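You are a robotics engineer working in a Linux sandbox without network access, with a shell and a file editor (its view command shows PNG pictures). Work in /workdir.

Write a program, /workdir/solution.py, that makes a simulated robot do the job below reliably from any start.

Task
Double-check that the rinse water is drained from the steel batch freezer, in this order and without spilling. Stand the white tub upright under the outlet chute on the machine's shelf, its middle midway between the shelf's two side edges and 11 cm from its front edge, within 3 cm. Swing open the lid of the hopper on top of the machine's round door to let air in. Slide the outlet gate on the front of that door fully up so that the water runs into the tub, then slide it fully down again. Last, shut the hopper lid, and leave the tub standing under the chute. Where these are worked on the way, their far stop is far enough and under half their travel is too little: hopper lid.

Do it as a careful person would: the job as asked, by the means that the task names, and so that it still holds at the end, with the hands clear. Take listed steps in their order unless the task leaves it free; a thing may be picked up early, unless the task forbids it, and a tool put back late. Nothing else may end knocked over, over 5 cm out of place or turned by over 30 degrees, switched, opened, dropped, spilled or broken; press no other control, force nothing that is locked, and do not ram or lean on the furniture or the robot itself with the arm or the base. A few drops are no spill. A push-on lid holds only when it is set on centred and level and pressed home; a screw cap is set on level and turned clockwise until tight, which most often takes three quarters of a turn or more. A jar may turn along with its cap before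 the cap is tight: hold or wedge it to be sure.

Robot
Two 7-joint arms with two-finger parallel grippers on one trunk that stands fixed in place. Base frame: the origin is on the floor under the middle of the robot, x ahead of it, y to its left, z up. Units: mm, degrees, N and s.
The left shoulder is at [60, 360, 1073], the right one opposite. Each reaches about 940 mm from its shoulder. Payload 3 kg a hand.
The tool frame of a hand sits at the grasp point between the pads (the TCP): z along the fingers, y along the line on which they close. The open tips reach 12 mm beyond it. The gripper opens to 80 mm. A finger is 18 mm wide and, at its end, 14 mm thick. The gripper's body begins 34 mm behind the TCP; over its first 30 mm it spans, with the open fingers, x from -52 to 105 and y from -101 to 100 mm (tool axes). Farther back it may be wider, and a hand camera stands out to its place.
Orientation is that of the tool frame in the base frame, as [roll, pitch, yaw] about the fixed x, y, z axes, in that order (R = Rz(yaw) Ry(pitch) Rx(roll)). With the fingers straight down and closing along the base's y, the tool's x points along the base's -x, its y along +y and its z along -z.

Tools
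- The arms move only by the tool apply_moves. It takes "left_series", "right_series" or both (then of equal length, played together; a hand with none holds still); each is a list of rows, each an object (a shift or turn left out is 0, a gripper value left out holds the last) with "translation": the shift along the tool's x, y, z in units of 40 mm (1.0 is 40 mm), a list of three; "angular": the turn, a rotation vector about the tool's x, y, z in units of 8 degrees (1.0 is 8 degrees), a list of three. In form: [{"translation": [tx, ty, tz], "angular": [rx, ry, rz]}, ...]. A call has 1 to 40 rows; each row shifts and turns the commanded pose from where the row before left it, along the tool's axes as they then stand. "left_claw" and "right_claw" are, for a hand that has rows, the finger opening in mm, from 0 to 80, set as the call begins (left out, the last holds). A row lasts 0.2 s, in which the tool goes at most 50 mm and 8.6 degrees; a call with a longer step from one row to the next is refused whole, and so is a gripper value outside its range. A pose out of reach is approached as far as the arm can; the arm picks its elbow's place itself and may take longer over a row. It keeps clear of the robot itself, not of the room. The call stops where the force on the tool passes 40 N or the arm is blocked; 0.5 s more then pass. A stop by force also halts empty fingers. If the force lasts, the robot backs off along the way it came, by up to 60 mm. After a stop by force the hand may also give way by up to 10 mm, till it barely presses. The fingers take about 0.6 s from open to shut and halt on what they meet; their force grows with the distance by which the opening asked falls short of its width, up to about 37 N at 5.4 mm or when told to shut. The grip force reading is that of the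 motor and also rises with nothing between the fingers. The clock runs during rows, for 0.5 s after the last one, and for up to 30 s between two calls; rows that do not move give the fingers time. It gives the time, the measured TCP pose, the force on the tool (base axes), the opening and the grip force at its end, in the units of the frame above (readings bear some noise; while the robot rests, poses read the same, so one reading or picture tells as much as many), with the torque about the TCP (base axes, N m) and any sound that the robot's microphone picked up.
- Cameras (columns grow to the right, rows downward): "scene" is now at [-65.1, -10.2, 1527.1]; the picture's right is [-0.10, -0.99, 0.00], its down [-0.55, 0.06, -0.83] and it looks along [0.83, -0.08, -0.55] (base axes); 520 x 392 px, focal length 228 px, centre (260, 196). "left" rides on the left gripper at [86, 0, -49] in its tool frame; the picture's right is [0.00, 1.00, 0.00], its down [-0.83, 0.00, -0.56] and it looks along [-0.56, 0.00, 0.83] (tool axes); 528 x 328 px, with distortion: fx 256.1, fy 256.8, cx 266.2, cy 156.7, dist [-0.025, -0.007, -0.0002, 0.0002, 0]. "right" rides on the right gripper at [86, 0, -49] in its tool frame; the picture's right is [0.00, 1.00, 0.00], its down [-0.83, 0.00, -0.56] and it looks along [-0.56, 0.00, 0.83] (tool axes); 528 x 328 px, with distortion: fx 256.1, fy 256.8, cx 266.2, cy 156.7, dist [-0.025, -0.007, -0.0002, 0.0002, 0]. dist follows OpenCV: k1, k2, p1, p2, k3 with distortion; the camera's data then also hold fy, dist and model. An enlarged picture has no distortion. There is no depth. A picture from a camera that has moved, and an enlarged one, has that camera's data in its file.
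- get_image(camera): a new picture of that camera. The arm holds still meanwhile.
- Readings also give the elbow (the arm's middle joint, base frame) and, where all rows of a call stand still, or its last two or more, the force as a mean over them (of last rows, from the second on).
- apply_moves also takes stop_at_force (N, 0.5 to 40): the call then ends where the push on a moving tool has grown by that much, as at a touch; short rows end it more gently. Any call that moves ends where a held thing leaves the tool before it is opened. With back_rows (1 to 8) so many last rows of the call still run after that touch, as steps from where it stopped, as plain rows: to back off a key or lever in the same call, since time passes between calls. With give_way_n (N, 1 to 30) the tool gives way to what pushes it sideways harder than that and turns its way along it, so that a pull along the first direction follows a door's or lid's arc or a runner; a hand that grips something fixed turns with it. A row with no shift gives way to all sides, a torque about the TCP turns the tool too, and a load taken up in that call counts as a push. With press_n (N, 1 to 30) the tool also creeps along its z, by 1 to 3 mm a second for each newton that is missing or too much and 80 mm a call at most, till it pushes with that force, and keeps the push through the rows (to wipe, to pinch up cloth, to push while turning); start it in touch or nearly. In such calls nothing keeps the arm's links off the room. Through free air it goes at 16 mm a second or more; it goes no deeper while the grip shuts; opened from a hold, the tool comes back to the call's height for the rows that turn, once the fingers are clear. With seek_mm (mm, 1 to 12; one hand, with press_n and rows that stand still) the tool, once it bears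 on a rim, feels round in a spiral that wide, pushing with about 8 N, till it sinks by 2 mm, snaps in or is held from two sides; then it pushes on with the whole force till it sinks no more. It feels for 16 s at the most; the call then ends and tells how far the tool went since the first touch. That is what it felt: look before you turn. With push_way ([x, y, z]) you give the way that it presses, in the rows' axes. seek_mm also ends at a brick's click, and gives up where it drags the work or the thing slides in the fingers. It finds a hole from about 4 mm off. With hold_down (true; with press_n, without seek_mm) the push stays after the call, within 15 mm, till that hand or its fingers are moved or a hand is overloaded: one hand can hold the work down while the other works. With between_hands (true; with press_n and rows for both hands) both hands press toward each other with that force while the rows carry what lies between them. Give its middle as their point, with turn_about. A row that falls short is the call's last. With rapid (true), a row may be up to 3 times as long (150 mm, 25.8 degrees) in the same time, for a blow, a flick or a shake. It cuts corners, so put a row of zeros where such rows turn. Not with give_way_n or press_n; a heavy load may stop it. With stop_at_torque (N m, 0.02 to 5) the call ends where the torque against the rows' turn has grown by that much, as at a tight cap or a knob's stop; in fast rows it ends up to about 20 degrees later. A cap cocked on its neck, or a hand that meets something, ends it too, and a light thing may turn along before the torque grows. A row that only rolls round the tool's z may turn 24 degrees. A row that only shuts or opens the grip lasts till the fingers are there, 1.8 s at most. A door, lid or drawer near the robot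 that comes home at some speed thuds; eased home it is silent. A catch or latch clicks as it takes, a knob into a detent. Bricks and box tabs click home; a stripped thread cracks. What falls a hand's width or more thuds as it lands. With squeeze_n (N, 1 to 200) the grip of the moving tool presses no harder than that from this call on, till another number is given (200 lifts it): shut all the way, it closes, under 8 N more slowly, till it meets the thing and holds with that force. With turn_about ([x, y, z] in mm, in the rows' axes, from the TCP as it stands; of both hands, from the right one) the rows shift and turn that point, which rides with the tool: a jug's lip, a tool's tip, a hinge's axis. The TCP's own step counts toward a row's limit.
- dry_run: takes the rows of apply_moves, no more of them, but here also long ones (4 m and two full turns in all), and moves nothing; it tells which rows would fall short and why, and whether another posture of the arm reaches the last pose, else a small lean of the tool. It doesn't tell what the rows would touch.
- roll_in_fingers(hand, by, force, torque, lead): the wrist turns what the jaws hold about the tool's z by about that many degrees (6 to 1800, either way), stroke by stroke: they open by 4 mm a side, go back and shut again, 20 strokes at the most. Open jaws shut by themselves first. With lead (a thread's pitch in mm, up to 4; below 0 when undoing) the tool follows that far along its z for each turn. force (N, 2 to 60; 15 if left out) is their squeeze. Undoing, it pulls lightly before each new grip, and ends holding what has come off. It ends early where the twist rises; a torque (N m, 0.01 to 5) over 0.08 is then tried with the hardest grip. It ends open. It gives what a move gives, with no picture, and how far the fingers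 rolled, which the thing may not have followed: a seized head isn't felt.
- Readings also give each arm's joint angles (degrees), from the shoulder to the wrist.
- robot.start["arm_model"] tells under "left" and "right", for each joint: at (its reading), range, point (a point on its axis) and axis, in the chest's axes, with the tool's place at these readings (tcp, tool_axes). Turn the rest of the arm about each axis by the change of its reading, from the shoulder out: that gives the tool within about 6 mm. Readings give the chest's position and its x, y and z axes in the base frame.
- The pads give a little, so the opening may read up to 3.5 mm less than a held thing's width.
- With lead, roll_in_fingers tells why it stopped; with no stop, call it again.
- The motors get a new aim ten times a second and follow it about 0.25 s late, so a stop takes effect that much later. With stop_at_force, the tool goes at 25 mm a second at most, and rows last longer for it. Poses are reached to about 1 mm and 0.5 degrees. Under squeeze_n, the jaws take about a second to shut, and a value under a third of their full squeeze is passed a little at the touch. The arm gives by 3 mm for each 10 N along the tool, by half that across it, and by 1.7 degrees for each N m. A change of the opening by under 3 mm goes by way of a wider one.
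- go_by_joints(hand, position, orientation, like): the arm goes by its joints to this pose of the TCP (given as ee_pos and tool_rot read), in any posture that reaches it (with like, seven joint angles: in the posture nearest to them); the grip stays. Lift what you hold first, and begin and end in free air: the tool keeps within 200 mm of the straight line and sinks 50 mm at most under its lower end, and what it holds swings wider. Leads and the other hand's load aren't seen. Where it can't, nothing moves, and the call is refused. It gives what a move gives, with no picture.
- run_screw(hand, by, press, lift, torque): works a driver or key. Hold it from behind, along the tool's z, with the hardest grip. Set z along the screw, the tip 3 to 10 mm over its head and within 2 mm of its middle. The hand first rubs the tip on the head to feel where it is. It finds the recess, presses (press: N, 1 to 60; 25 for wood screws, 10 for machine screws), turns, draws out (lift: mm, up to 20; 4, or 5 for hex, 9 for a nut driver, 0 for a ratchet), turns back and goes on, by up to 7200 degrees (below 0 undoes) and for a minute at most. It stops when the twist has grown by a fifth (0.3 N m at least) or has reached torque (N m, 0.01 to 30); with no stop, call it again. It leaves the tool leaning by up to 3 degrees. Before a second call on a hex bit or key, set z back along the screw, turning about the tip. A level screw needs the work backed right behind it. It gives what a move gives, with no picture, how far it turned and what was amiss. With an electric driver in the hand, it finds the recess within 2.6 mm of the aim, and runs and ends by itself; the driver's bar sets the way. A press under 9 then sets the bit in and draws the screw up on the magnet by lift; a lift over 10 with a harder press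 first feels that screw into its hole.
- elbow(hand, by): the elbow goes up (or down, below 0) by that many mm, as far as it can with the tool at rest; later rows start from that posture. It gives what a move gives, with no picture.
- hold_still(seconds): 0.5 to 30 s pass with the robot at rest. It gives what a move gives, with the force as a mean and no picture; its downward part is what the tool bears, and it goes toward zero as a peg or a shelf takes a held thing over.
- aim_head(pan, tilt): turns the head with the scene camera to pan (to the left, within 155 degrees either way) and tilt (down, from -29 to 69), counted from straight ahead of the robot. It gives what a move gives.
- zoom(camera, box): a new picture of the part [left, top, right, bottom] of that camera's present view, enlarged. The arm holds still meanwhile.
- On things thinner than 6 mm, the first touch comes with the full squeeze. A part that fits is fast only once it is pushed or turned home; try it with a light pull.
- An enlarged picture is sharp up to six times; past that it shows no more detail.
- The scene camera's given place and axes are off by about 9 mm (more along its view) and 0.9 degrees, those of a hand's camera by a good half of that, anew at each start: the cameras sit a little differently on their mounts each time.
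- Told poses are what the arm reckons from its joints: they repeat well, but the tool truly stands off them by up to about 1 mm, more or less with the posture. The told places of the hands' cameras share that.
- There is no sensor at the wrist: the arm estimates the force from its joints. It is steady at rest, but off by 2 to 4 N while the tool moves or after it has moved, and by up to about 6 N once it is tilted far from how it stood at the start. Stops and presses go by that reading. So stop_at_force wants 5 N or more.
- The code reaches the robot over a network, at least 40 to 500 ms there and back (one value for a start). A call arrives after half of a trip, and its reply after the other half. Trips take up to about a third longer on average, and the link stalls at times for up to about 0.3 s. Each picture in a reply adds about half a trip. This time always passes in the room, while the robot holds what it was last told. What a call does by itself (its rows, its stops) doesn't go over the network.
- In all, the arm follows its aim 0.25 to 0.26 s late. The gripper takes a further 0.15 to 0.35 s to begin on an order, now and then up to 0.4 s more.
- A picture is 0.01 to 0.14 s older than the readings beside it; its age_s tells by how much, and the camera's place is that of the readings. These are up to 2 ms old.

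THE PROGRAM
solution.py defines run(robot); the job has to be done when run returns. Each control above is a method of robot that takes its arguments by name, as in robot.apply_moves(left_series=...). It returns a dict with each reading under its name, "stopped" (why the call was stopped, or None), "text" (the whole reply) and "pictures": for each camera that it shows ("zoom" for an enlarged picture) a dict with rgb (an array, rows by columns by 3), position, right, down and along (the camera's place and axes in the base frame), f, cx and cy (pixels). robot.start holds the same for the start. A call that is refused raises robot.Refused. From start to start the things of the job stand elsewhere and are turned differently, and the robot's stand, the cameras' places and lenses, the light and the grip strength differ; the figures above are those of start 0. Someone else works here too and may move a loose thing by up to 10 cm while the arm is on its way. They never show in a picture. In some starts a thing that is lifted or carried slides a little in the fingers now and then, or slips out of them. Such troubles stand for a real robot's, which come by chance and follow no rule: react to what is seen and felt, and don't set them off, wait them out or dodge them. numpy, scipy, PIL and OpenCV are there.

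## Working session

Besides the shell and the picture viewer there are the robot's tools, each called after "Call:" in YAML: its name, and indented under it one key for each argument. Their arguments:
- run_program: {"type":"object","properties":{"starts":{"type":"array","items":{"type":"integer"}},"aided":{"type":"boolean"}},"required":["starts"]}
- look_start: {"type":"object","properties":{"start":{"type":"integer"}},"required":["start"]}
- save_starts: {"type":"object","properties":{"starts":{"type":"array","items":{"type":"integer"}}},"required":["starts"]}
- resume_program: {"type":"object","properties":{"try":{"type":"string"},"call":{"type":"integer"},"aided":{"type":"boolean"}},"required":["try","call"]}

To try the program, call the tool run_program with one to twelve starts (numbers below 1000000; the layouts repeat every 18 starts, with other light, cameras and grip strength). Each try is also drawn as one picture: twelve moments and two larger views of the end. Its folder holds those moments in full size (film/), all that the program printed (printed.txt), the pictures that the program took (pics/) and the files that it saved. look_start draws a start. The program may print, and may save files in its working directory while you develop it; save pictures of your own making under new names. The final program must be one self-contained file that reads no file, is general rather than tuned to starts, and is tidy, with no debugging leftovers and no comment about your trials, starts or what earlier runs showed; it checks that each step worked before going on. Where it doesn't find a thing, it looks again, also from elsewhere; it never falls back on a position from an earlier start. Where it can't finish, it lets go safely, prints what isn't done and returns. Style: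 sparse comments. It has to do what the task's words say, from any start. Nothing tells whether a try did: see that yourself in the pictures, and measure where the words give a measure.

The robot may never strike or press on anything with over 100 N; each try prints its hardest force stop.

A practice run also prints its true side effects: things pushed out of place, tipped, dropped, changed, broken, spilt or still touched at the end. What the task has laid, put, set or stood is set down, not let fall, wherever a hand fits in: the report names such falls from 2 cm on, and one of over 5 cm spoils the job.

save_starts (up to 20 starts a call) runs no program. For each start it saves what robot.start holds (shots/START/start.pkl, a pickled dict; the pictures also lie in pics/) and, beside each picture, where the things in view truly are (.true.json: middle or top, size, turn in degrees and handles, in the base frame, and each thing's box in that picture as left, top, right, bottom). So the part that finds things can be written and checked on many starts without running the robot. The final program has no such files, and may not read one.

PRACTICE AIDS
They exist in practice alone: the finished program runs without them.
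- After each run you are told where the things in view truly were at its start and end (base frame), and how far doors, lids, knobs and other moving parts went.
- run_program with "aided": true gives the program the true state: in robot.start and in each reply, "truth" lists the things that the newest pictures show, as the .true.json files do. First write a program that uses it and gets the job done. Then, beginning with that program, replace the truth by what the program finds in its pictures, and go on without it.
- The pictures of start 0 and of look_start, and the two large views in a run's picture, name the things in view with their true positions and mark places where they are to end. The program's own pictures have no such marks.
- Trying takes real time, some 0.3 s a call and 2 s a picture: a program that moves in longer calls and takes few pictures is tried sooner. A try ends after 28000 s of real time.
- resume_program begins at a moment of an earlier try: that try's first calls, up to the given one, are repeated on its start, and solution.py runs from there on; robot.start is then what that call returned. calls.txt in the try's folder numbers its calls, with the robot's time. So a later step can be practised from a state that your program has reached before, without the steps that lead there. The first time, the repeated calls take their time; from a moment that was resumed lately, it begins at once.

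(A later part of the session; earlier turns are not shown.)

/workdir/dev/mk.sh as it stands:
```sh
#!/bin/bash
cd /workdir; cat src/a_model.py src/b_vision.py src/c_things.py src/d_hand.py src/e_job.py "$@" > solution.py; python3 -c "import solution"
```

Call:
run_program:
  starts: [108,109,110,111,112,113,114,115,116]
  aided: false

```text
start 108: the program ran to its end; ended at 254 s after 121 calls; force stops 0; side effects: none; picture: runs/024_start108/film.png
truly, at the start (base frame, mm): short white ice cream tub middle [561.0, 83.0, 638.0], turned 39.0 degrees; batch freezer shelf top [589.0, -2.0, 530.0], turned -45.0 degrees; hopper lid middle [641.0, 50.0, 1340.0], turned to -0.0 degrees (shut 0.0, open 102.0); outlet gate middle [635.0, 43.0, 1074.0], slid to -0.0 (shut 0.0, open 62.0); upper left door latch middle [608.0, 189.0, 1229.0], turned to -0.0 degrees (shut 0.0, open 110.0); blue pack of wipes middle [678.0, 391.0, 1439.0], turned -35.0 degrees; model ice cream cone middle [704.0, 264.0, 1450.0], turned -45.0 degrees
truly, at the end (base frame, mm): short white ice cream tub middle [558.0, -33.0, 638.0], turned 45.0 degrees; batch freezer shelf top [589.0, -2.0, 530.0], turned -45.0 degrees; hopper lid middle [641.0, 49.0, 1340.0], turned to -0.0 degrees (shut 0.0, open 102.0); outlet gate middle [634.0, 42.0, 1074.0], slid to -0.0 (shut 0.0, open 62.0); upper left door latch middle [608.0, 189.0, 1229.0], turned to -0.0 degrees (shut 0.0, open 110.0); blue pack of wipes middle [678.0, 391.0, 1439.0], turned -35.0 degrees; model ice cream cone middle [704.0, 264.0, 1450.0], turned -45.0 degrees
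truly, parts that move: hopper lid turns from 0 (shut) to 102 (open) degrees: -0 at the start, -0 to 102 on the way, -0 at the end; outlet gate slides from 0 (shut) to 62 (open) mm: -0 at the start, -0 to 62 on the way, -0 at the end; upper left door latch turns from 0 (shut) to 110 (open) degrees: -0 at the start, -0 to -0 on the way, -0 at the end; barrel door turns from 0 (shut) to 100 (open) degrees: 0 at the start, 0 to 0.3 on the way, 0.3 at the end; cold key slides from 0 (shut) to 2 (open) mm: -0 at the start, -0 to -0 on the way, -0 at the end; faster key slides from 0 (shut) to 2 (open) mm: -0 at the start, -0 to -0 on the way, -0 at the end; green start key slides from 0 (shut) to 2 (open) mm: -0 at the start, -0 to -0 on the way, -0 at the end; temperature key slides from 0 (shut) to 2 (open) mm: -0 at the start, -0 to -0 on the way, -0 at the end
Done: the water is drained into the tub; gate and lid are shut.

start 109: the program ran to its end; ended at 229 s after 120 calls; force stops 0; side effects: none; picture: runs/024_start109/film.png
truly, at the start (base frame, mm): short white ice cream tub middle [622.0, 54.0, 638.0], turned -161.0 degrees; batch freezer shelf top [624.0, -37.0, 530.0], turned -45.0 degrees; hopper lid middle [677.0, 15.0, 1340.0], turned to -0.0 degrees (shut 0.0, open 102.0); outlet gate middle [670.0, 8.0, 1074.0], slid to -0.0 (shut 0.0, open 62.0); blue pack of wipes middle [699.0, 291.0, 1439.0], turned -35.0 degrees; upper left door latch middle [643.0, 154.0, 1229.0], turned to -0.0 degrees (shut 0.0, open 110.0); model ice cream cone middle [724.0, 164.0, 1450.0], turned -45.0 degrees; upper right door latch middle [815.0, -19.0, 1229.0], turned to 0.0 degrees (shut 0.0, open 110.0); lower left door latch middle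 [643.0, 154.0, 985.0], turned to -0.0 degrees (shut 0.0, open 110.0)
truly, at the end (base frame, mm): short white ice cream tub middle [593.0, -68.0, 638.0], turned -159.0 degrees; batch freezer shelf top [624.0, -37.0, 530.0], turned -45.0 degrees; hopper lid middle [677.0, 14.0, 1340.0], turned to -0.0 degrees (shut 0.0, open 102.0); outlet gate middle [670.0, 8.0, 1074.0], slid to -0.0 (shut 0.0, open 62.0); blue pack of wipes middle [699.0, 291.0, 1439.0], turned -35.0 degrees; upper left door latch middle [643.0, 154.0, 1229.0], turned to -0.0 degrees (shut 0.0, open 110.0); model ice cream cone middle [724.0, 164.0, 1450.0], turned -45.0 degrees; upper right door latch middle [815.0, -19.0, 1229.0], turned to 0.0 degrees (shut 0.0, open 110.0); lower left door latch middle [643.0, 154.0, 985.0], turned to -0.0 degrees (shut 0.0, open 110.0)
truly, parts that move: hopper lid turns from 0 (shut) to 102 (open) degrees: -0 at the start, -0 to 102 on the way, -0 at the end; outlet gate slides from 0 (shut) to 62 (open) mm: -0 at the start, -0 to 62 on the way, -0 at the end; upper left door latch turns from 0 (shut) to 110 (open) degrees: -0 at the start, -0 to -0 on the way, -0 at the end; upper right door latch turns from 0 (shut) to 110 (open) degrees: 0 at the start, 0 to 0 on the way, 0 at the end; lower left door latch turns from 0 (shut) to 110 (open) degrees: -0 at the start, -0 to -0 on the way, -0 at the end; barrel door turns from 0 (shut) to 100 (open) degrees: 0 at the start, 0 to 0.4 on the way, 0.2 at the end; cold key slides from 0 (shut) to 2 (open) mm: -0 at the start, -0 to -0 on the way, -0 at the end; faster key slides from 0 (shut) to 2 (open) mm: -0 at the start, -0 to -0 on the way, -0 at the end
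Done: the water is drained into the tub; gate and lid are shut.

start 110: the program ran to its end; ended at 248 s after 143 calls; force stops 0; side effects: none; picture: runs/024_start110/film.png
truly, at the start (base frame, mm): short white ice cream tub middle [606.0, 66.0, 638.0], turned 5.0 degrees; hopper lid middle [641.0, 50.0, 1340.0], turned to -0.0 degrees (shut 0.0, open 102.0); outlet gate middle [635.0, 43.0, 1074.0], slid to -0.0 (shut 0.0, open 62.0); upper left door latch middle [608.0, 189.0, 1229.0], turned to -0.0 degrees (shut 0.0, open 110.0); blue pack of wipes middle [666.0, 324.0, 1439.0], turned -35.0 degrees; model ice cream cone middle [692.0, 197.0, 1450.0], turned -45.0 degrees
truly, at the end (base frame, mm): short white ice cream tub middle [553.0, -38.0, 638.0], turned 35.0 degrees; batch freezer shelf top [589.0, -2.0, 530.0], turned -45.0 degrees; hopper lid middle [641.0, 50.0, 1340.0], turned to -0.0 degrees (shut 0.0, open 102.0); outlet gate middle [634.0, 43.0, 1075.0], slid to 0.9 (shut 0.0, open 62.0); upper left door latch middle [608.0, 189.0, 1229.0], turned to -0.0 degrees (shut 0.0, open 110.0); blue pack of wipes middle [666.0, 324.0, 1439.0], turned -35.0 degrees; model ice cream cone middle [692.0, 197.0, 1450.0], turned -45.0 degrees
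truly, parts that move: hopper lid turns from 0 (shut) to 102 (open) degrees: -0 at the start, -0 to 102 on the way, -0 at the end; outlet gate slides from 0 (shut) to 62 (open) mm: -0 at the start, -0 to 62 on the way, 0.9 at the end; upper left door latch turns from 0 (shut) to 110 (open) degrees: -0 at the start, -0 to -0 on the way, -0 at the end; barrel door turns from 0 (shut) to 100 (open) degrees: 0 at the start, 0 to 0.5 on the way, 0.2 at the end; cold key slides from 0 (shut) to 2 (open) mm: -0 at the start, -0 to -0 on the way, -0 at the end; faster key slides from 0 (shut) to 2 (open) mm: -0 at the start, -0 to -0 on the way, -0 at the end; green start key slides from 0 (shut) to 2 (open) mm: -0 at the start, -0 to -0 on the way, -0 at the end; temperature key slides from 0 (shut) to 2 (open) mm: -0 at the start, -0 to -0 on the way, -0 at the end
Done: the water is drained into the tub; gate and lid are shut.

start 111: the program ran to its end; ended at 264 s after 130 calls; force stops 0; side effects: none; picture: runs/024_start111/film.png
truly, at the start (base frame, mm): short white ice cream tub middle [682.0, -30.0, 638.0], turned -20.0 degrees; batch freezer shelf top [695.0, -108.0, 530.0], turned -45.0 degrees; hopper lid middle [748.0, -56.0, 1340.0], turned to -0.0 degrees (shut 0.0, open 102.0); outlet gate middle [741.0, -63.0, 1074.0], slid to -0.0 (shut 0.0, open 62.0); blue pack of wipes middle [783.0, 207.0, 1439.0], turned -35.0 degrees; upper left door latch middle [714.0, 83.0, 1229.0], turned to -0.0 degrees (shut 0.0, open 110.0)
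truly, at the end (base frame, mm): short white ice cream tub middle [663.0, -140.0, 638.0], turned -15.0 degrees; batch freezer shelf top [695.0, -108.0, 530.0], turned -45.0 degrees; hopper lid middle [747.0, -56.0, 1340.0], turned to -0.0 degrees (shut 0.0, open 102.0); outlet gate middle [741.0, -63.0, 1074.0], slid to -0.0 (shut 0.0, open 62.0); blue pack of wipes middle [783.0, 207.0, 1439.0], turned -35.0 degrees; upper left door latch middle [714.0, 83.0, 1229.0], turned to -0.0 degrees (shut 0.0, open 110.0)
truly, parts that move: hopper lid turns from 0 (shut) to 102 (open) degrees: -0 at the start, -0 to 102 on the way, -0 at the end; outlet gate slides from 0 (shut) to 62 (open) mm: -0 at the start, -0 to 62 on the way, -0 at the end; upper left door latch turns from 0 (shut) to 110 (open) degrees: -0 at the start, -0 to -0 on the way, -0 at the end; barrel door turns from 0 (shut) to 100 (open) degrees: 0 at the start, 0 to 0.6 on the way, 0.1 at the end; cold key slides from 0 (shut) to 2 (open) mm: -0 at the start, -0 to -0 on the way, -0 at the end; faster key slides from 0 (shut) to 2 (open) mm: -0 at the start, -0 to -0 on the way, -0 at the end; green start key slides from 0 (shut) to 2 (open) mm: -0 at the start, -0 to -0 on the way, -0 at the end; temperature key slides from 0 (shut) to 2 (open) mm: -0 at the start, -0 to -0 on the way, -0 at the end
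Done: the water is drained into the tub; gate and lid are shut.

start 112: the program ran to its end; ended at 242 s after 121 calls; force stops 0; side effects: none; picture: runs/024_start112/film.png
truly, at the start (base frame, mm): short white ice cream tub middle [571.0, 62.0, 638.0], turned -104.0 degrees; batch freezer shelf top [589.0, -2.0, 530.0], turned -45.0 degrees; hopper lid middle [641.0, 50.0, 1340.0], turned to -0.0 degrees (shut 0.0, open 102.0); outlet gate middle [635.0, 43.0, 1074.0], slid to -0.0 (shut 0.0, open 62.0); cold key middle [562.0, 279.0, 1300.0], slid to -0.0 (shut 0.0, open 2.0); faster key middle [562.0, 279.0, 1319.0], slid to -0.0 (shut 0.0, open 2.0); green start key middle [562.0, 279.0, 1282.0], slid to -0.0 (shut 0.0, open 2.0); temperature key middle [576.0, 265.0, 1300.0], slid to -0.0 (shut 0.0, open 2.0); slower key middle [576.0, 265.0, 1319.0], slid to -0.0 (shut 0.0, open 2.0); red stop key middle [576.0, 265.0, 1282.0], slid to -0.0 (shut 0.0, open 2.0); upper left door latch middle [608.0, 189.0, 1229.0], turned to -0.0 degrees (shut 0.0, open 110.0); blue pack of wipes middle [655.0, 335.0, 1439.0], turned -35.0 degrees; model ice cream cone middle [680.0, 208.0, 1450.0], turned -45.0 degrees
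truly, at the end (base frame, mm): short white ice cream tub middle [552.0, -35.0, 638.0], turned -95.0 degrees; batch freezer shelf top [589.0, -2.0, 530.0], turned -45.0 degrees; hopper lid middle [641.0, 50.0, 1340.0], turned to -0.0 degrees (shut 0.0, open 102.0); outlet gate middle [635.0, 43.0, 1074.0], slid to 0.0 (shut 0.0, open 62.0); upper left door latch middle [608.0, 189.0, 1229.0], turned to -0.0 degrees (shut 0.0, open 110.0); blue pack of wipes middle [655.0, 335.0, 1439.0], turned -35.0 degrees; model ice cream cone middle [680.0, 208.0, 1450.0], turned -45.0 degrees
truly, parts that move: hopper lid turns from 0 (shut) to 102 (open) degrees: -0 at the start, -0 to 102 on the way, -0 at the end; outlet gate slides from 0 (shut) to 62 (open) mm: -0 at the start, -0 to 62 on the way, 0 at the end; cold key slides from 0 (shut) to 2 (open) mm: -0 at the start, -0 to -0 on the way, -0 at the end; faster key slides from 0 (shut) to 2 (open) mm: -0 at the start, -0 to -0 on the way, -0 at the end; green start key slides from 0 (shut) to 2 (open) mm: -0 at the start, -0 to -0 on the way, -0 at the end; temperature key slides from 0 (shut) to 2 (open) mm: -0 at the start, -0 to -0 on the way, -0 at the end; slower key slides from 0 (shut) to 2 (open) mm: -0 at the start, -0 to -0 on the way, -0 at the end; red stop key slides from 0 (shut) to 2 (open) mm: -0 at the start, -0 to -0 on the way, -0 at the end
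Done: the water is drained into the tub; gate and lid are shut.

start 113: the program ran to its end; ended at 238 s after 129 calls; force stops 0; side effects: none; picture: runs/024_start113/film.png
truly, at the start (base frame, mm): short white ice cream tub middle [624.0, 11.0, 638.0], turned 55.0 degrees; batch freezer shelf top [624.0, -37.0, 530.0], turned -45.0 degrees; hopper lid middle [677.0, 15.0, 1340.0], turned to -0.0 degrees (shut 0.0, open 102.0); outlet gate middle [670.0, 8.0, 1074.0], slid to -0.0 (shut 0.0, open 62.0); blue pack of wipes middle [692.0, 334.0, 1439.0], turned -35.0 degrees; upper left door latch middle [643.0, 154.0, 1229.0], turned to -0.0 degrees (shut 0.0, open 110.0); model ice cream cone middle [717.0, 206.0, 1450.0], turned -45.0 degrees; upper right door latch middle [815.0, -19.0, 1229.0], turned to 0.0 degrees (shut 0.0, open 110.0); lower left door latch middle [643.0, 154.0, 985.0], turned to -0.0 degrees (shut 0.0, open 110.0)
truly, at the end (base frame, mm): short white ice cream tub middle [594.0, -69.0, 638.0], turned 57.0 degrees; batch freezer shelf top [624.0, -37.0, 530.0], turned -45.0 degrees; hopper lid middle [676.0, 14.0, 1340.0], turned to -0.0 degrees (shut 0.0, open 102.0); outlet gate middle [670.0, 7.0, 1075.0], slid to 1.5 (shut 0.0, open 62.0); blue pack of wipes middle [692.0, 334.0, 1439.0], turned -35.0 degrees; upper left door latch middle [643.0, 154.0, 1229.0], turned to -0.0 degrees (shut 0.0, open 110.0); model ice cream cone middle [717.0, 206.0, 1450.0], turned -45.0 degrees; upper right door latch middle [815.0, -19.0, 1229.0], turned to 0.0 degrees (shut 0.0, open 110.0); lower left door latch middle [643.0, 154.0, 985.0], turned to -0.0 degrees (shut 0.0, open 110.0)
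truly, parts that move: hopper lid turns from 0 (shut) to 102 (open) degrees: -0 at the start, -0 to 102 on the way, -0 at the end; outlet gate slides from 0 (shut) to 62 (open) mm: -0 at the start, -0 to 62 on the way, 1.5 at the end; upper left door latch turns from 0 (shut) to 110 (open) degrees: -0 at the start, -0 to -0 on the way, -0 at the end; upper right door latch turns from 0 (shut) to 110 (open) degrees: 0 at the start, 0 to 0 on the way, 0 at the end; lower left door latch turns from 0 (shut) to 110 (open) degrees: -0 at the start, -0 to -0 on the way, -0 at the end; barrel door turns from 0 (shut) to 100 (open) degrees: 0 at the start, 0 to 0.8 on the way, 0.4 at the end; cold key slides from 0 (shut) to 2 (open) mm: -0 at the start, -0 to -0 on the way, -0 at the end; faster key slides from 0 (shut) to 2 (open) mm: -0 at the start, -0 to -0 on the way, -0 at the end
Done: the water is drained into the tub; gate and lid are shut.

start 114: the program ran to its end; ended at 230 s after 136 calls; force stops 1, the hardest at 40 N; side effects: none; picture: runs/024_start114/film.png
truly, at the start (base frame, mm): short white ice cream tub middle [600.0, 25.0, 638.0], turned 96.0 degrees; batch freezer shelf top [624.0, -37.0, 530.0], turned -45.0 degrees; hopper lid middle [677.0, 15.0, 1340.0], turned to -0.0 degrees (shut 0.0, open 102.0); outlet gate middle [670.0, 8.0, 1074.0], slid to -0.0 (shut 0.0, open 62.0); blue pack of wipes middle [691.0, 333.0, 1439.0], turned -35.0 degrees; upper left door latch middle [643.0, 154.0, 1229.0], turned to -0.0 degrees (shut 0.0, open 110.0); model ice cream cone middle [716.0, 206.0, 1450.0], turned -45.0 degrees; upper right door latch middle [815.0, -19.0, 1229.0], turned to 0.0 degrees (shut 0.0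, open 110.0); lower left door latch middle [643.0, 154.0, 985.0], turned to -0.0 degrees (shut 0.0, open 110.0)
truly, at the end (base frame, mm): short white ice cream tub middle [593.0, -67.0, 638.0], turned 105.0 degrees; batch freezer shelf top [624.0, -37.0, 530.0], turned -45.0 degrees; hopper lid middle [677.0, 15.0, 1340.0], turned to -0.0 degrees (shut 0.0, open 102.0); outlet gate middle [670.0, 8.0, 1074.0], slid to -0.0 (shut 0.0, open 62.0); blue pack of wipes middle [691.0, 333.0, 1439.0], turned -35.0 degrees; upper left door latch middle [643.0, 154.0, 1229.0], turned to -0.0 degrees (shut 0.0, open 110.0); model ice cream cone middle [716.0, 206.0, 1450.0], turned -45.0 degrees; upper right door latch middle [815.0, -19.0, 1229.0], turned to 0.0 degrees (shut 0.0, open 110.0); lower left door latch middle [643.0, 154.0, 985.0], turned to -0.0 degrees (shut 0.0, open 110.0)
truly, parts that move: hopper lid turns from 0 (shut) to 102 (open) degrees: -0 at the start, -0 to 102 on the way, -0 at the end; outlet gate slides from 0 (shut) to 62 (open) mm: -0 at the start, -0 to 62 on the way, -0 at the end; upper left door latch turns from 0 (shut) to 110 (open) degrees: -0 at the start, -0 to -0 on the way, -0 at the end; upper right door latch turns from 0 (shut) to 110 (open) degrees: 0 at the start, 0 to 0 on the way, 0 at the end; lower left door latch turns from 0 (shut) to 110 (open) degrees: -0 at the start, -0 to -0 on the way, -0 at the end; barrel door turns from 0 (shut) to 100 (open) degrees: 0 at the start, 0 to 0.3 on the way, 0.1 at the end; cold key slides from 0 (shut) to 2 (open) mm: -0 at the start, -0 to -0 on the way, -0 at the end; faster key slides from 0 (shut) to 2 (open) mm: -0 at the start, -0 to -0 on the way, -0 at the end
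Done: the water is drained into the tub; gate and lid are shut.

start 115: the program ran to its end; ended at 236 s after 126 calls; force stops 0; side effects: none; picture: runs/024_start115/film.png
truly, at the start (base frame, mm): short white ice cream tub middle [651.0, -59.0, 638.0], turned 116.0 degrees; hopper lid middle [677.0, -56.0, 1340.0], turned to -0.0 degrees (shut 0.0, open 102.0); outlet gate middle [670.0, -63.0, 1074.0], slid to -0.0 (shut 0.0, open 62.0); blue pack of wipes middle [694.0, 266.0, 1439.0], turned -35.0 degrees; upper left door latch middle [643.0, 83.0, 1229.0], turned to -0.0 degrees (shut 0.0, open 110.0); upper right door latch middle [815.0, -89.0, 1229.0], turned to 0.0 degrees (shut 0.0, open 110.0); model ice cream cone middle [720.0, 139.0, 1450.0], turned -45.0 degrees; barrel door middle [728.0, -12.0, 1098.0], turned to 0.0 degrees (shut 0.0, open 100.0)
truly, at the end (base frame, mm): short white ice cream tub middle [590.0, -145.0, 638.0], turned 114.0 degrees; batch freezer shelf top [624.0, -108.0, 530.0], turned -45.0 degrees; hopper lid middle [676.0, -58.0, 1340.0], turned to -0.0 degrees (shut 0.0, open 102.0); outlet gate middle [669.0, -65.0, 1074.0], slid to -0.0 (shut 0.0, open 62.0); blue pack of wipes middle [694.0, 266.0, 1439.0], turned -35.0 degrees; upper left door latch middle [643.0, 83.0, 1229.0], turned to 0.0 degrees (shut 0.0, open 110.0); model ice cream cone middle [720.0, 139.0, 1450.0], turned -45.0 degrees; upper right door latch middle [815.0, -89.0, 1229.0], turned to 0.0 degrees (shut 0.0, open 110.0); barrel door middle [726.0, -14.0, 1098.0], turned to 0.7 degrees (shut 0.0, open 100.0)
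truly, parts that move: hopper lid turns from 0 (shut) to 102 (open) degrees: -0 at the start, -0 to 102 on the way, -0 at the end; outlet gate slides from 0 (shut) to 62 (open) mm: -0 at the start, -0 to 62 on the way, -0 at the end; upper left door latch turns from 0 (shut) to 110 (open) degrees: -0 at the start, -0 to -0 on the way, 0 at the end; upper right door latch turns from 0 (shut) to 110 (open) degrees: 0 at the start, 0 to 0 on the way, 0 at the end; barrel door turns from 0 (shut) to 100 (open) degrees: 0 at the start, 0 to 0.8 on the way, 0.7 at the end; cold key slides from 0 (shut) to 2 (open) mm: -0 at the start, -0 to -0 on the way, -0 at the end; faster key slides from 0 (shut) to 2 (open) mm: -0 at the start, -0 to -0 on the way, -0 at the end; green start key slides from 0 (shut) to 2 (open) mm: -0 at the start, -0 to -0 on the way, -0 at the end
Done: the water is drained into the tub; gate and lid are shut.

start 116: the program ran to its end; ended at 221 s after 124 calls; force stops 0; side effects: none; picture: runs/024_start116/film.png
truly, at the start (base frame, mm): short white ice cream tub middle [624.0, -31.0, 638.0], turned -61.0 degrees; batch freezer shelf top [624.0, -108.0, 530.0], turned -45.0 degrees; hopper lid middle [677.0, -56.0, 1340.0], turned to -0.0 degrees (shut 0.0, open 102.0); outlet gate middle [670.0, -63.0, 1074.0], slid to -0.0 (shut 0.0, open 62.0); blue pack of wipes middle [697.0, 268.0, 1439.0], turned -35.0 degrees; upper left door latch middle [643.0, 83.0, 1229.0], turned to -0.0 degrees (shut 0.0, open 110.0); upper right door latch middle [815.0, -89.0, 1229.0], turned to 0.0 degrees (shut 0.0, open 110.0); model ice cream cone middle [722.0, 141.0, 1450.0], turned -45.0 degrees; barrel door middle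 [728.0, -12.0, 1098.0], turned to 0.0 degrees (shut 0.0, open 100.0)
truly, at the end (base frame, mm): short white ice cream tub middle [591.0, -144.0, 638.0], turned -62.0 degrees; batch freezer shelf top [624.0, -108.0, 530.0], turned -45.0 degrees; hopper lid middle [676.0, -58.0, 1340.0], turned to -0.0 degrees (shut 0.0, open 102.0); outlet gate middle [669.0, -64.0, 1074.0], slid to -0.0 (shut 0.0, open 62.0); blue pack of wipes middle [697.0, 268.0, 1439.0], turned -35.0 degrees; upper left door latch middle [643.0, 83.0, 1229.0], turned to -0.0 degrees (shut 0.0, open 110.0); upper right door latch middle [815.0, -89.0, 1229.0], turned to 0.0 degrees (shut 0.0, open 110.0); model ice cream cone middle [722.0, 141.0, 1450.0], turned -45.0 degrees; barrel door middle [727.0, -14.0, 1098.0], turned to 0.5 degrees (shut 0.0, open 100.0)
truly, parts that move: hopper lid turns from 0 (shut) to 102 (open) degrees: -0 at the start, -0 to 102 on the way, -0 at the end; outlet gate slides from 0 (shut) to 62 (open) mm: -0 at the start, -0 to 62 on the way, -0 at the end; upper left door latch turns from 0 (shut) to 110 (open) degrees: -0 at the start, -0 to -0 on the way, -0 at the end; upper right door latch turns from 0 (shut) to 110 (open) degrees: 0 at the start, 0 to 0 on the way, 0 at the end; barrel door turns from 0 (shut) to 100 (open) degrees: 0 at the start, 0 to 0.6 on the way, 0.5 at the end; cold key slides from 0 (shut) to 2 (open) mm: -0 at the start, -0 to -0 on the way, -0 at the end; faster key slides from 0 (shut) to 2 (open) mm: -0 at the start, -0 to -0 on the way, -0 at the end; green start key slides from 0 (shut) to 2 (open) mm: -0 at the start, -0 to -0 on the way, -0 at the end
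Done: the water is drained into the tub; gate and lid are shut.
```

```bash
cd /workdir && ls runs/024_start113 && cat runs/024_start113/calls.txt | cut -c1-260 | sed -n 55,125p; cat dev/wrap.py; cat dev/sum.py
```

```text
calls.txt
film
film.png
pics
printed.txt
solution.py
55 83.1 s get_image
56 85.4 s apply_moves
57 87.7 s apply_moves
58 88.9 s hold_still
59 89.1 s get_image
60 89.4 s zoom
61 89.8 s dry_run
62 90.9 s apply_moves
63 92.0 s apply_moves
64 95.1 s apply_moves
65 98.0 s apply_moves
66 106.7 s apply_moves
67 115.4 s apply_moves
68 117.9 s apply_moves
69 119.6 s apply_moves
70 121.5 s apply_moves
71 122.7 s apply_moves
72 123.9 s hold_still
73 124.1 s get_image
74 125.7 s apply_moves
75 126.9 s hold_still
76 127.1 s get_image
77 127.4 s zoom
78 132.8 s apply_moves
79 134.6 s apply_moves
80 137.7 s apply_moves
81 139.8 s apply_moves
82 140.0 s zoom
83 143.2 s apply_moves
84 144.6 s apply_moves
85 145.9 s apply_moves
86 147.2 s apply_moves
87 148.4 s apply_moves
88 149.8 s apply_moves
89 150.8 s apply_moves
90 161.6 s hold_still
91 161.8 s zoom
92 165.6 s hold_still
93 165.8 s zoom
94 169.6 s hold_still
95 169.8 s zoom
96 173.0 s apply_moves
97 174.3 s apply_moves
98 175.6 s apply_moves
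99 177.0 s apply_moves
100 178.3 s apply_moves
101 179.6 s apply_moves
102 180.9 s apply_moves
103 182.2 s apply_moves
104 183.5 s apply_moves
105 184.8 s apply_moves
106 185.9 s apply_moves
107 189.3 s apply_moves
108 191.0 s apply_moves
109 192.8 s apply_moves
110 194.0 s hold_still
111 194.2 s get_image
112 196.6 s apply_moves
113 197.8 s hold_still
114 198.0 s get_image
115 199.2 s apply_moves
116 201.2 s apply_moves
117 205.3 s apply_moves
118 208.3 s apply_moves
119 217.0 s apply_moves
120 225.7 s apply_moves
121 227.8 s apply_moves
122 229.5 s apply_moves
123 230.6 s apply_moves
124 231.8 s apply_moves
125 233.1 s hold_still


_run = run
def run(robot):
    import pickle, sys
    np.set_printoptions(precision=1, suppress=True, linewidth=200)
    log = []; lines = []
    def tplace(things):
        l=[t for t in things if t['name']=='hopper lid'][0]
        ax=np.array(l['axis']); yaw=np.degrees(np.arctan2(-ax[1],-ax[0]))
        return np.r_[np.array(l['pivot'])-turn('z',yaw)@[0,143,810],yaw]
    aided = 'truth' in robot.start
    tp = tplace(robot.start['truth']) if aided else None
    J = []
    old = Job.__init__
    def init(s, r): old(s, r); J.append(s)
    Job.__init__ = init
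    class W:
        start = robot.start; Refused = robot.Refused
        def __getattr__(s, n):
            def call(**k):
                r = getattr(robot, n)(**k)
                f = sys._getframe(1); names = []
                while f and f.f_code.co_name != 'run': names.append(f.f_code.co_name); f = f.f_back
                tag = '/'.join(x for x in names[::-1] if x not in ('follow','move','travel','shift','<genexpr>','<lambda>'))
                j = J[0]; Mi = np.linalg.inv(machine_frame(tp if aided else j.sight.place if j.sight.place is not None else np.zeros(4)))
                tr = {t['name']: t for t in r.get('truth', [])}
                st = [(k2[:6], tr[k2]['now']) for k2 in ('hopper lid', 'outlet gate', 'barrel door') if k2 in tr]
                tb = [(apply(Mi, t['centre']), t['tilt']) for k2, t in tr.items() if 'white ice' in k2]
                if n == 'apply_moves':
                    sd = 'left' if 'left_series' in k else 'right'
                    lines.append(f"{r['clock']} {tag} {sd[0]} {apply(Mi, r[sd+'_ee_pos'])} F{Mi[:3,:3]@r[sd+'_force']} w{r[sd+'_width']} q{np.round(r[sd+'_joint angles']).astype(int)} {r['stopped'] or ''} {[v for q,v in r.items() if 'sound' in q or 'hear' in q] or ''} {st} {tb}")
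                    if r['stopped']: print('STOP', lines[-1][:200])
                    if 'out of reach' in r['text']: lines.append('   SHORT '+str([v for q,v in r.items() if 'reach' in q])[:200]); print(tag, lines[-1])
                elif n in ('get_image', 'zoom'):
                    c = k['camera']; log.append((tag, c, r['pictures']['zoom' if n == 'zoom' else c], r.get('truth')))
                    lines.append(f"   pic{len(log)-1} {tag} {c} {st} {tb}")
                elif n == 'dry_run': lines.append('   dry ' + r['text'][:200])
                else: lines.append(f"{r.get('clock')} {tag} {n} {[v for q,v in r.items() if 'sound' in q or 'hear' in q] or ''}")
                return r
            return call
    try: _run(W())
    finally:
        Job.__init__ = old
        S = J[0].sight
        if aided and S.place is not None: print('err', turn('z', tp[3]).T @ (S.place - tp)[:3], round(S.place[3] - tp[3], 2), round(S.spread, 1))
        pickle.dump((tp, S.place, S.mounts, log), open('log.pkl', 'wb')); open('trace.txt', 'w').write('\n'.join(lines))
import sys,re,glob,numpy as np
for d in sys.argv[1:]:
    L=open(d+'/trace.txt').read().split('\n'); Q=[];F=[]
    for l in L:
        m=re.search(r'F\[([^\]]*)\] w\S+ q\[([^\]]*)\]',l)
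        if m: Q.append([int(x) for x in m[2].split()]); F.append((round(float(np.linalg.norm([float(x) for x in m[1].split()])),1),l.split()[1].split('/')[-1]))
    Q=np.array(Q); tub=re.findall(r'array\(\[([^\]]*)\]',' '.join(L))
    print(d,'q6min',Q[:,5].min(),'q4',Q[:,3].min(),Q[:,3].max(),'Fmax',{n:max(f for f,k in F if k==n) for n in('pull_tub','carry_tub','reach_in','swing_lid','slide_gate') if any(k==n for _,k in F)},'thud',[l.split()[1] for l in L if 'thud' in l],'grips',sum('carry_tub/set_claw' in l for l in L)//2,'looks',sum('locate_tub/look' in l and 'pic' in l for l in L),'water',sum('water/zoom' in l for l in L),'tilt',[re.search(r'\]\), (\d+)\)',l)[1] for l in L if re.search(r' \S*pull_tub [rl] ',l) and 'array' in l][::2],'tub',tub[-1] if tub else '')
```

View /workdir/runs/024_start113/film.png

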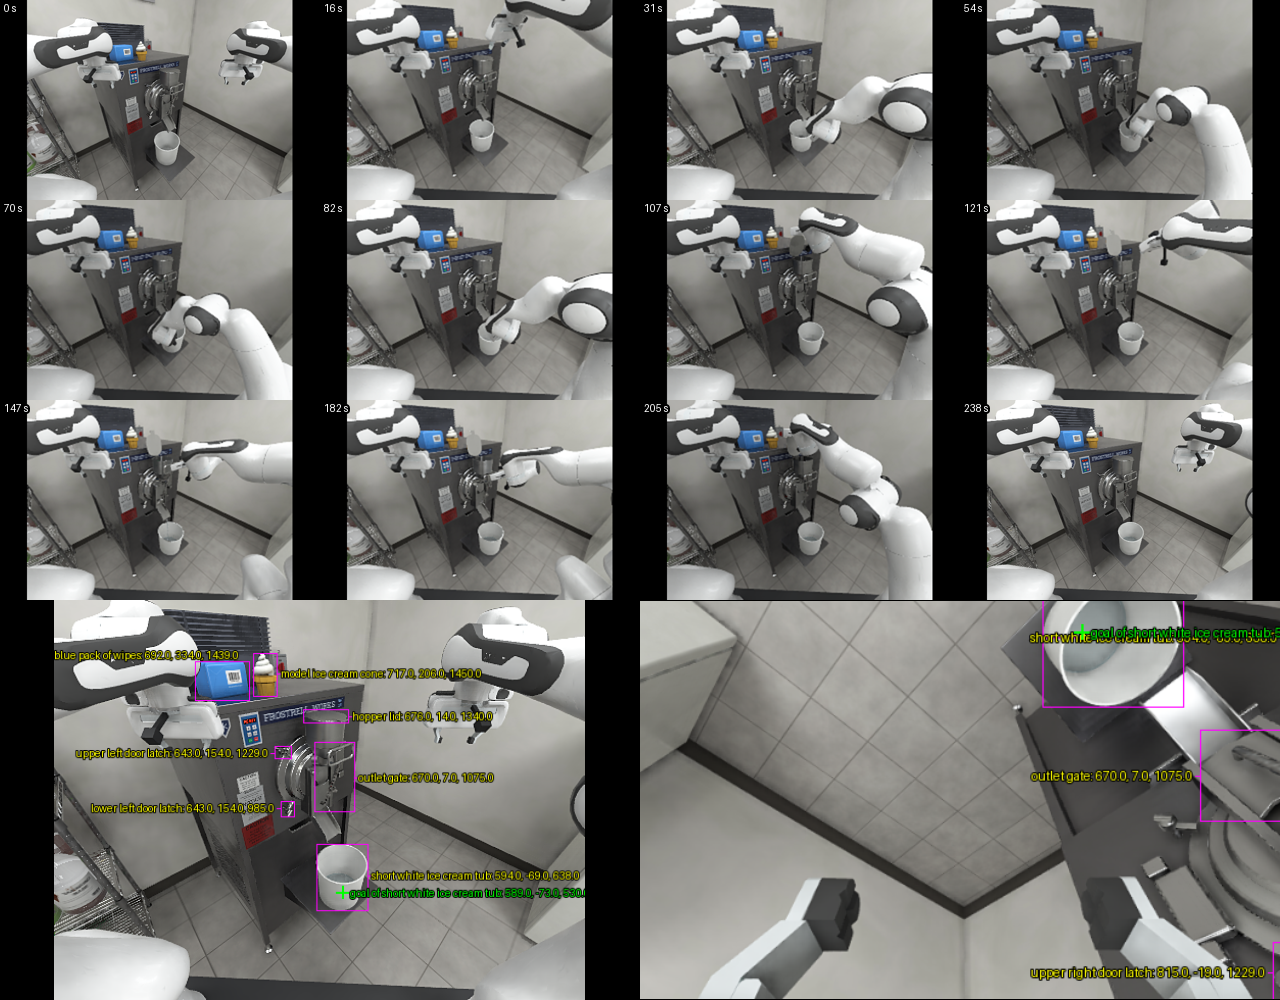

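```bash
cd /workdir && cp solution.py dev/clean_024.py && dev/mk.sh dev/wrap.py && wc -l solution.py
```

```text
794 solution.py
```

Call:
run_program:
  starts: [110,113,114]
  aided: true

```text
start 110: the program ran to its end; ended at 207 s after 119 calls; force stops 0; side effects: none; picture: runs/025_start110/film.png
truly, at the start (base frame, mm): short white ice cream tub middle [606.0, 66.0, 638.0], turned 5.0 degrees; hopper lid middle [641.0, 50.0, 1340.0], turned to -0.0 degrees (shut 0.0, open 102.0); outlet gate middle [635.0, 43.0, 1074.0], slid to -0.0 (shut 0.0, open 62.0); upper left door latch middle [608.0, 189.0, 1229.0], turned to -0.0 degrees (shut 0.0, open 110.0); blue pack of wipes middle [666.0, 324.0, 1439.0], turned -35.0 degrees; model ice cream cone middle [692.0, 197.0, 1450.0], turned -45.0 degrees
truly, at the end (base frame, mm): short white ice cream tub middle [557.0, -31.0, 638.0], turned 23.0 degrees; batch freezer shelf top [589.0, -2.0, 530.0], turned -45.0 degrees; hopper lid middle [641.0, 50.0, 1340.0], turned to -0.0 degrees (shut 0.0, open 102.0); outlet gate middle [635.0, 43.0, 1074.0], slid to -0.0 (shut 0.0, open 62.0); upper left door latch middle [608.0, 189.0, 1229.0], turned to -0.0 degrees (shut 0.0, open 110.0); blue pack of wipes middle [666.0, 324.0, 1439.0], turned -35.0 degrees; model ice cream cone middle [692.0, 197.0, 1450.0], turned -45.0 degrees
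truly, parts that move: hopper lid turns from 0 (shut) to 102 (open) degrees: -0 at the start, -0 to 102 on the way, -0 at the end; outlet gate slides from 0 (shut) to 62 (open) mm: -0 at the start, -0 to 62 on the way, -0 at the end; upper left door latch turns from 0 (shut) to 110 (open) degrees: -0 at the start, -0 to -0 on the way, -0 at the end; barrel door turns from 0 (shut) to 100 (open) degrees: 0 at the start, 0 to 0.1 on the way, 0 at the end; cold key slides from 0 (shut) to 2 (open) mm: -0 at the start, -0 to -0 on the way, -0 at the end; faster key slides from 0 (shut) to 2 (open) mm: -0 at the start, -0 to -0 on the way, -0 at the end; green start key slides from 0 (shut) to 2 (open) mm: -0 at the start, -0 to -0 on the way, -0 at the end; temperature key slides from 0 (shut) to 2 (open) mm: -0 at the start, -0 to -0 on the way, -0 at the end
Done: the water is drained into the tub; gate and lid are shut.
err [-0.4 -0.8  0.7] -0.07 1.1

start 113: the program ran to its end; ended at 231 s after 120 calls; force stops 0; side effects: none; picture: runs/025_start113/film.png
truly, at the start (base frame, mm): short white ice cream tub middle [624.0, 11.0, 638.0], turned 55.0 degrees; batch freezer shelf top [624.0, -37.0, 530.0], turned -45.0 degrees; hopper lid middle [677.0, 15.0, 1340.0], turned to -0.0 degrees (shut 0.0, open 102.0); outlet gate middle [670.0, 8.0, 1074.0], slid to -0.0 (shut 0.0, open 62.0); blue pack of wipes middle [692.0, 334.0, 1439.0], turned -35.0 degrees; upper left door latch middle [643.0, 154.0, 1229.0], turned to -0.0 degrees (shut 0.0, open 110.0); model ice cream cone middle [717.0, 206.0, 1450.0], turned -45.0 degrees; upper right door latch middle [815.0, -19.0, 1229.0], turned to 0.0 degrees (shut 0.0, open 110.0);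 lower left door latch middle [643.0, 154.0, 985.0], turned to -0.0 degrees (shut 0.0, open 110.0)
truly, at the end (base frame, mm): short white ice cream tub middle [591.0, -70.0, 638.0], turned 56.0 degrees; batch freezer shelf top [624.0, -37.0, 530.0], turned -45.0 degrees; hopper lid middle [677.0, 15.0, 1340.0], turned to -0.0 degrees (shut 0.0, open 102.0); outlet gate middle [670.0, 8.0, 1077.0], slid to 3.3 (shut 0.0, open 62.0); blue pack of wipes middle [692.0, 334.0, 1439.0], turned -35.0 degrees; upper left door latch middle [643.0, 154.0, 1229.0], turned to -0.0 degrees (shut 0.0, open 110.0); model ice cream cone middle [717.0, 206.0, 1450.0], turned -45.0 degrees; upper right door latch middle [815.0, -19.0, 1229.0], turned to 0.0 degrees (shut 0.0, open 110.0); lower left door latch middle [643.0, 154.0, 985.0], turned to -0.0 degrees (shut 0.0, open 110.0)
truly, parts that move: hopper lid turns from 0 (shut) to 102 (open) degrees: -0 at the start, -0 to 102 on the way, -0 at the end; outlet gate slides from 0 (shut) to 62 (open) mm: -0 at the start, -0 to 62 on the way, 3.3 at the end; upper left door latch turns from 0 (shut) to 110 (open) degrees: -0 at the start, -0 to -0 on the way, -0 at the end; upper right door latch turns from 0 (shut) to 110 (open) degrees: 0 at the start, 0 to 0 on the way, 0 at the end; lower left door latch turns from 0 (shut) to 110 (open) degrees: -0 at the start, -0 to -0 on the way, -0 at the end; barrel door turns from 0 (shut) to 100 (open) degrees: 0 at the start, 0 to 0.7 on the way, 0 at the end; cold key slides from 0 (shut) to 2 (open) mm: -0 at the start, -0 to -0 on the way, -0 at the end; faster key slides from 0 (shut) to 2 (open) mm: -0 at the start, -0 to -0 on the way, -0 at the end
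Done: the water is drained into the tub; gate and lid are shut.
err [ 1.2  1.3 -0.7] -0.07 1.1

start 114: the program ran to its end; ended at 212 s after 120 calls; force stops 0; side effects: none; picture: runs/025_start114/film.png
truly, at the start (base frame, mm): short white ice cream tub middle [600.0, 25.0, 638.0], turned 96.0 degrees; batch freezer shelf top [624.0, -37.0, 530.0], turned -45.0 degrees; hopper lid middle [677.0, 15.0, 1340.0], turned to -0.0 degrees (shut 0.0, open 102.0); outlet gate middle [670.0, 8.0, 1074.0], slid to -0.0 (shut 0.0, open 62.0); blue pack of wipes middle [691.0, 333.0, 1439.0], turned -35.0 degrees; upper left door latch middle [643.0, 154.0, 1229.0], turned to -0.0 degrees (shut 0.0, open 110.0); model ice cream cone middle [716.0, 206.0, 1450.0], turned -45.0 degrees; upper right door latch middle [815.0, -19.0, 1229.0], turned to 0.0 degrees (shut 0.0, open 110.0); lower left door latch middle [643.0, 154.0, 985.0], turned to -0.0 degrees (shut 0.0, open 110.0)
truly, at the end (base frame, mm): short white ice cream tub middle [593.0, -70.0, 638.0], turned 100.0 degrees; batch freezer shelf top [624.0, -37.0, 530.0], turned -45.0 degrees; hopper lid middle [676.0, 13.0, 1340.0], turned to -0.0 degrees (shut 0.0, open 102.0); outlet gate middle [669.0, 6.0, 1075.0], slid to 1.6 (shut 0.0, open 62.0); blue pack of wipes middle [691.0, 333.0, 1439.0], turned -35.0 degrees; upper left door latch middle [643.0, 154.0, 1229.0], turned to -0.0 degrees (shut 0.0, open 110.0); model ice cream cone middle [716.0, 206.0, 1450.0], turned -45.0 degrees; upper right door latch middle [815.0, -19.0, 1229.0], turned to 0.0 degrees (shut 0.0, open 110.0); lower left door latch middle [643.0, 154.0, 985.0], turned to -0.0 degrees (shut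 0.0, open 110.0)
truly, parts that move: hopper lid turns from 0 (shut) to 102 (open) degrees: -0 at the start, -0 to 102 on the way, -0 at the end; outlet gate slides from 0 (shut) to 62 (open) mm: -0 at the start, -0 to 62 on the way, 1.6 at the end; upper left door latch turns from 0 (shut) to 110 (open) degrees: -0 at the start, -0 to -0 on the way, -0 at the end; upper right door latch turns from 0 (shut) to 110 (open) degrees: 0 at the start, 0 to 0 on the way, 0 at the end; lower left door latch turns from 0 (shut) to 110 (open) degrees: -0 at the start, -0 to -0 on the way, -0 at the end; barrel door turns from 0 (shut) to 100 (open) degrees: 0 at the start, 0 to 0.8 on the way, 0.7 at the end; cold key slides from 0 (shut) to 2 (open) mm: -0 at the start, -0 to -0 on the way, -0 at the end; faster key slides from 0 (shut) to 2 (open) mm: -0 at the start, -0 to -0 on the way, -0 at the end
Done: the water is drained into the tub; gate and lid are shut.
err [ 1.3 -0.2  0.4] 0.09 1.1
```

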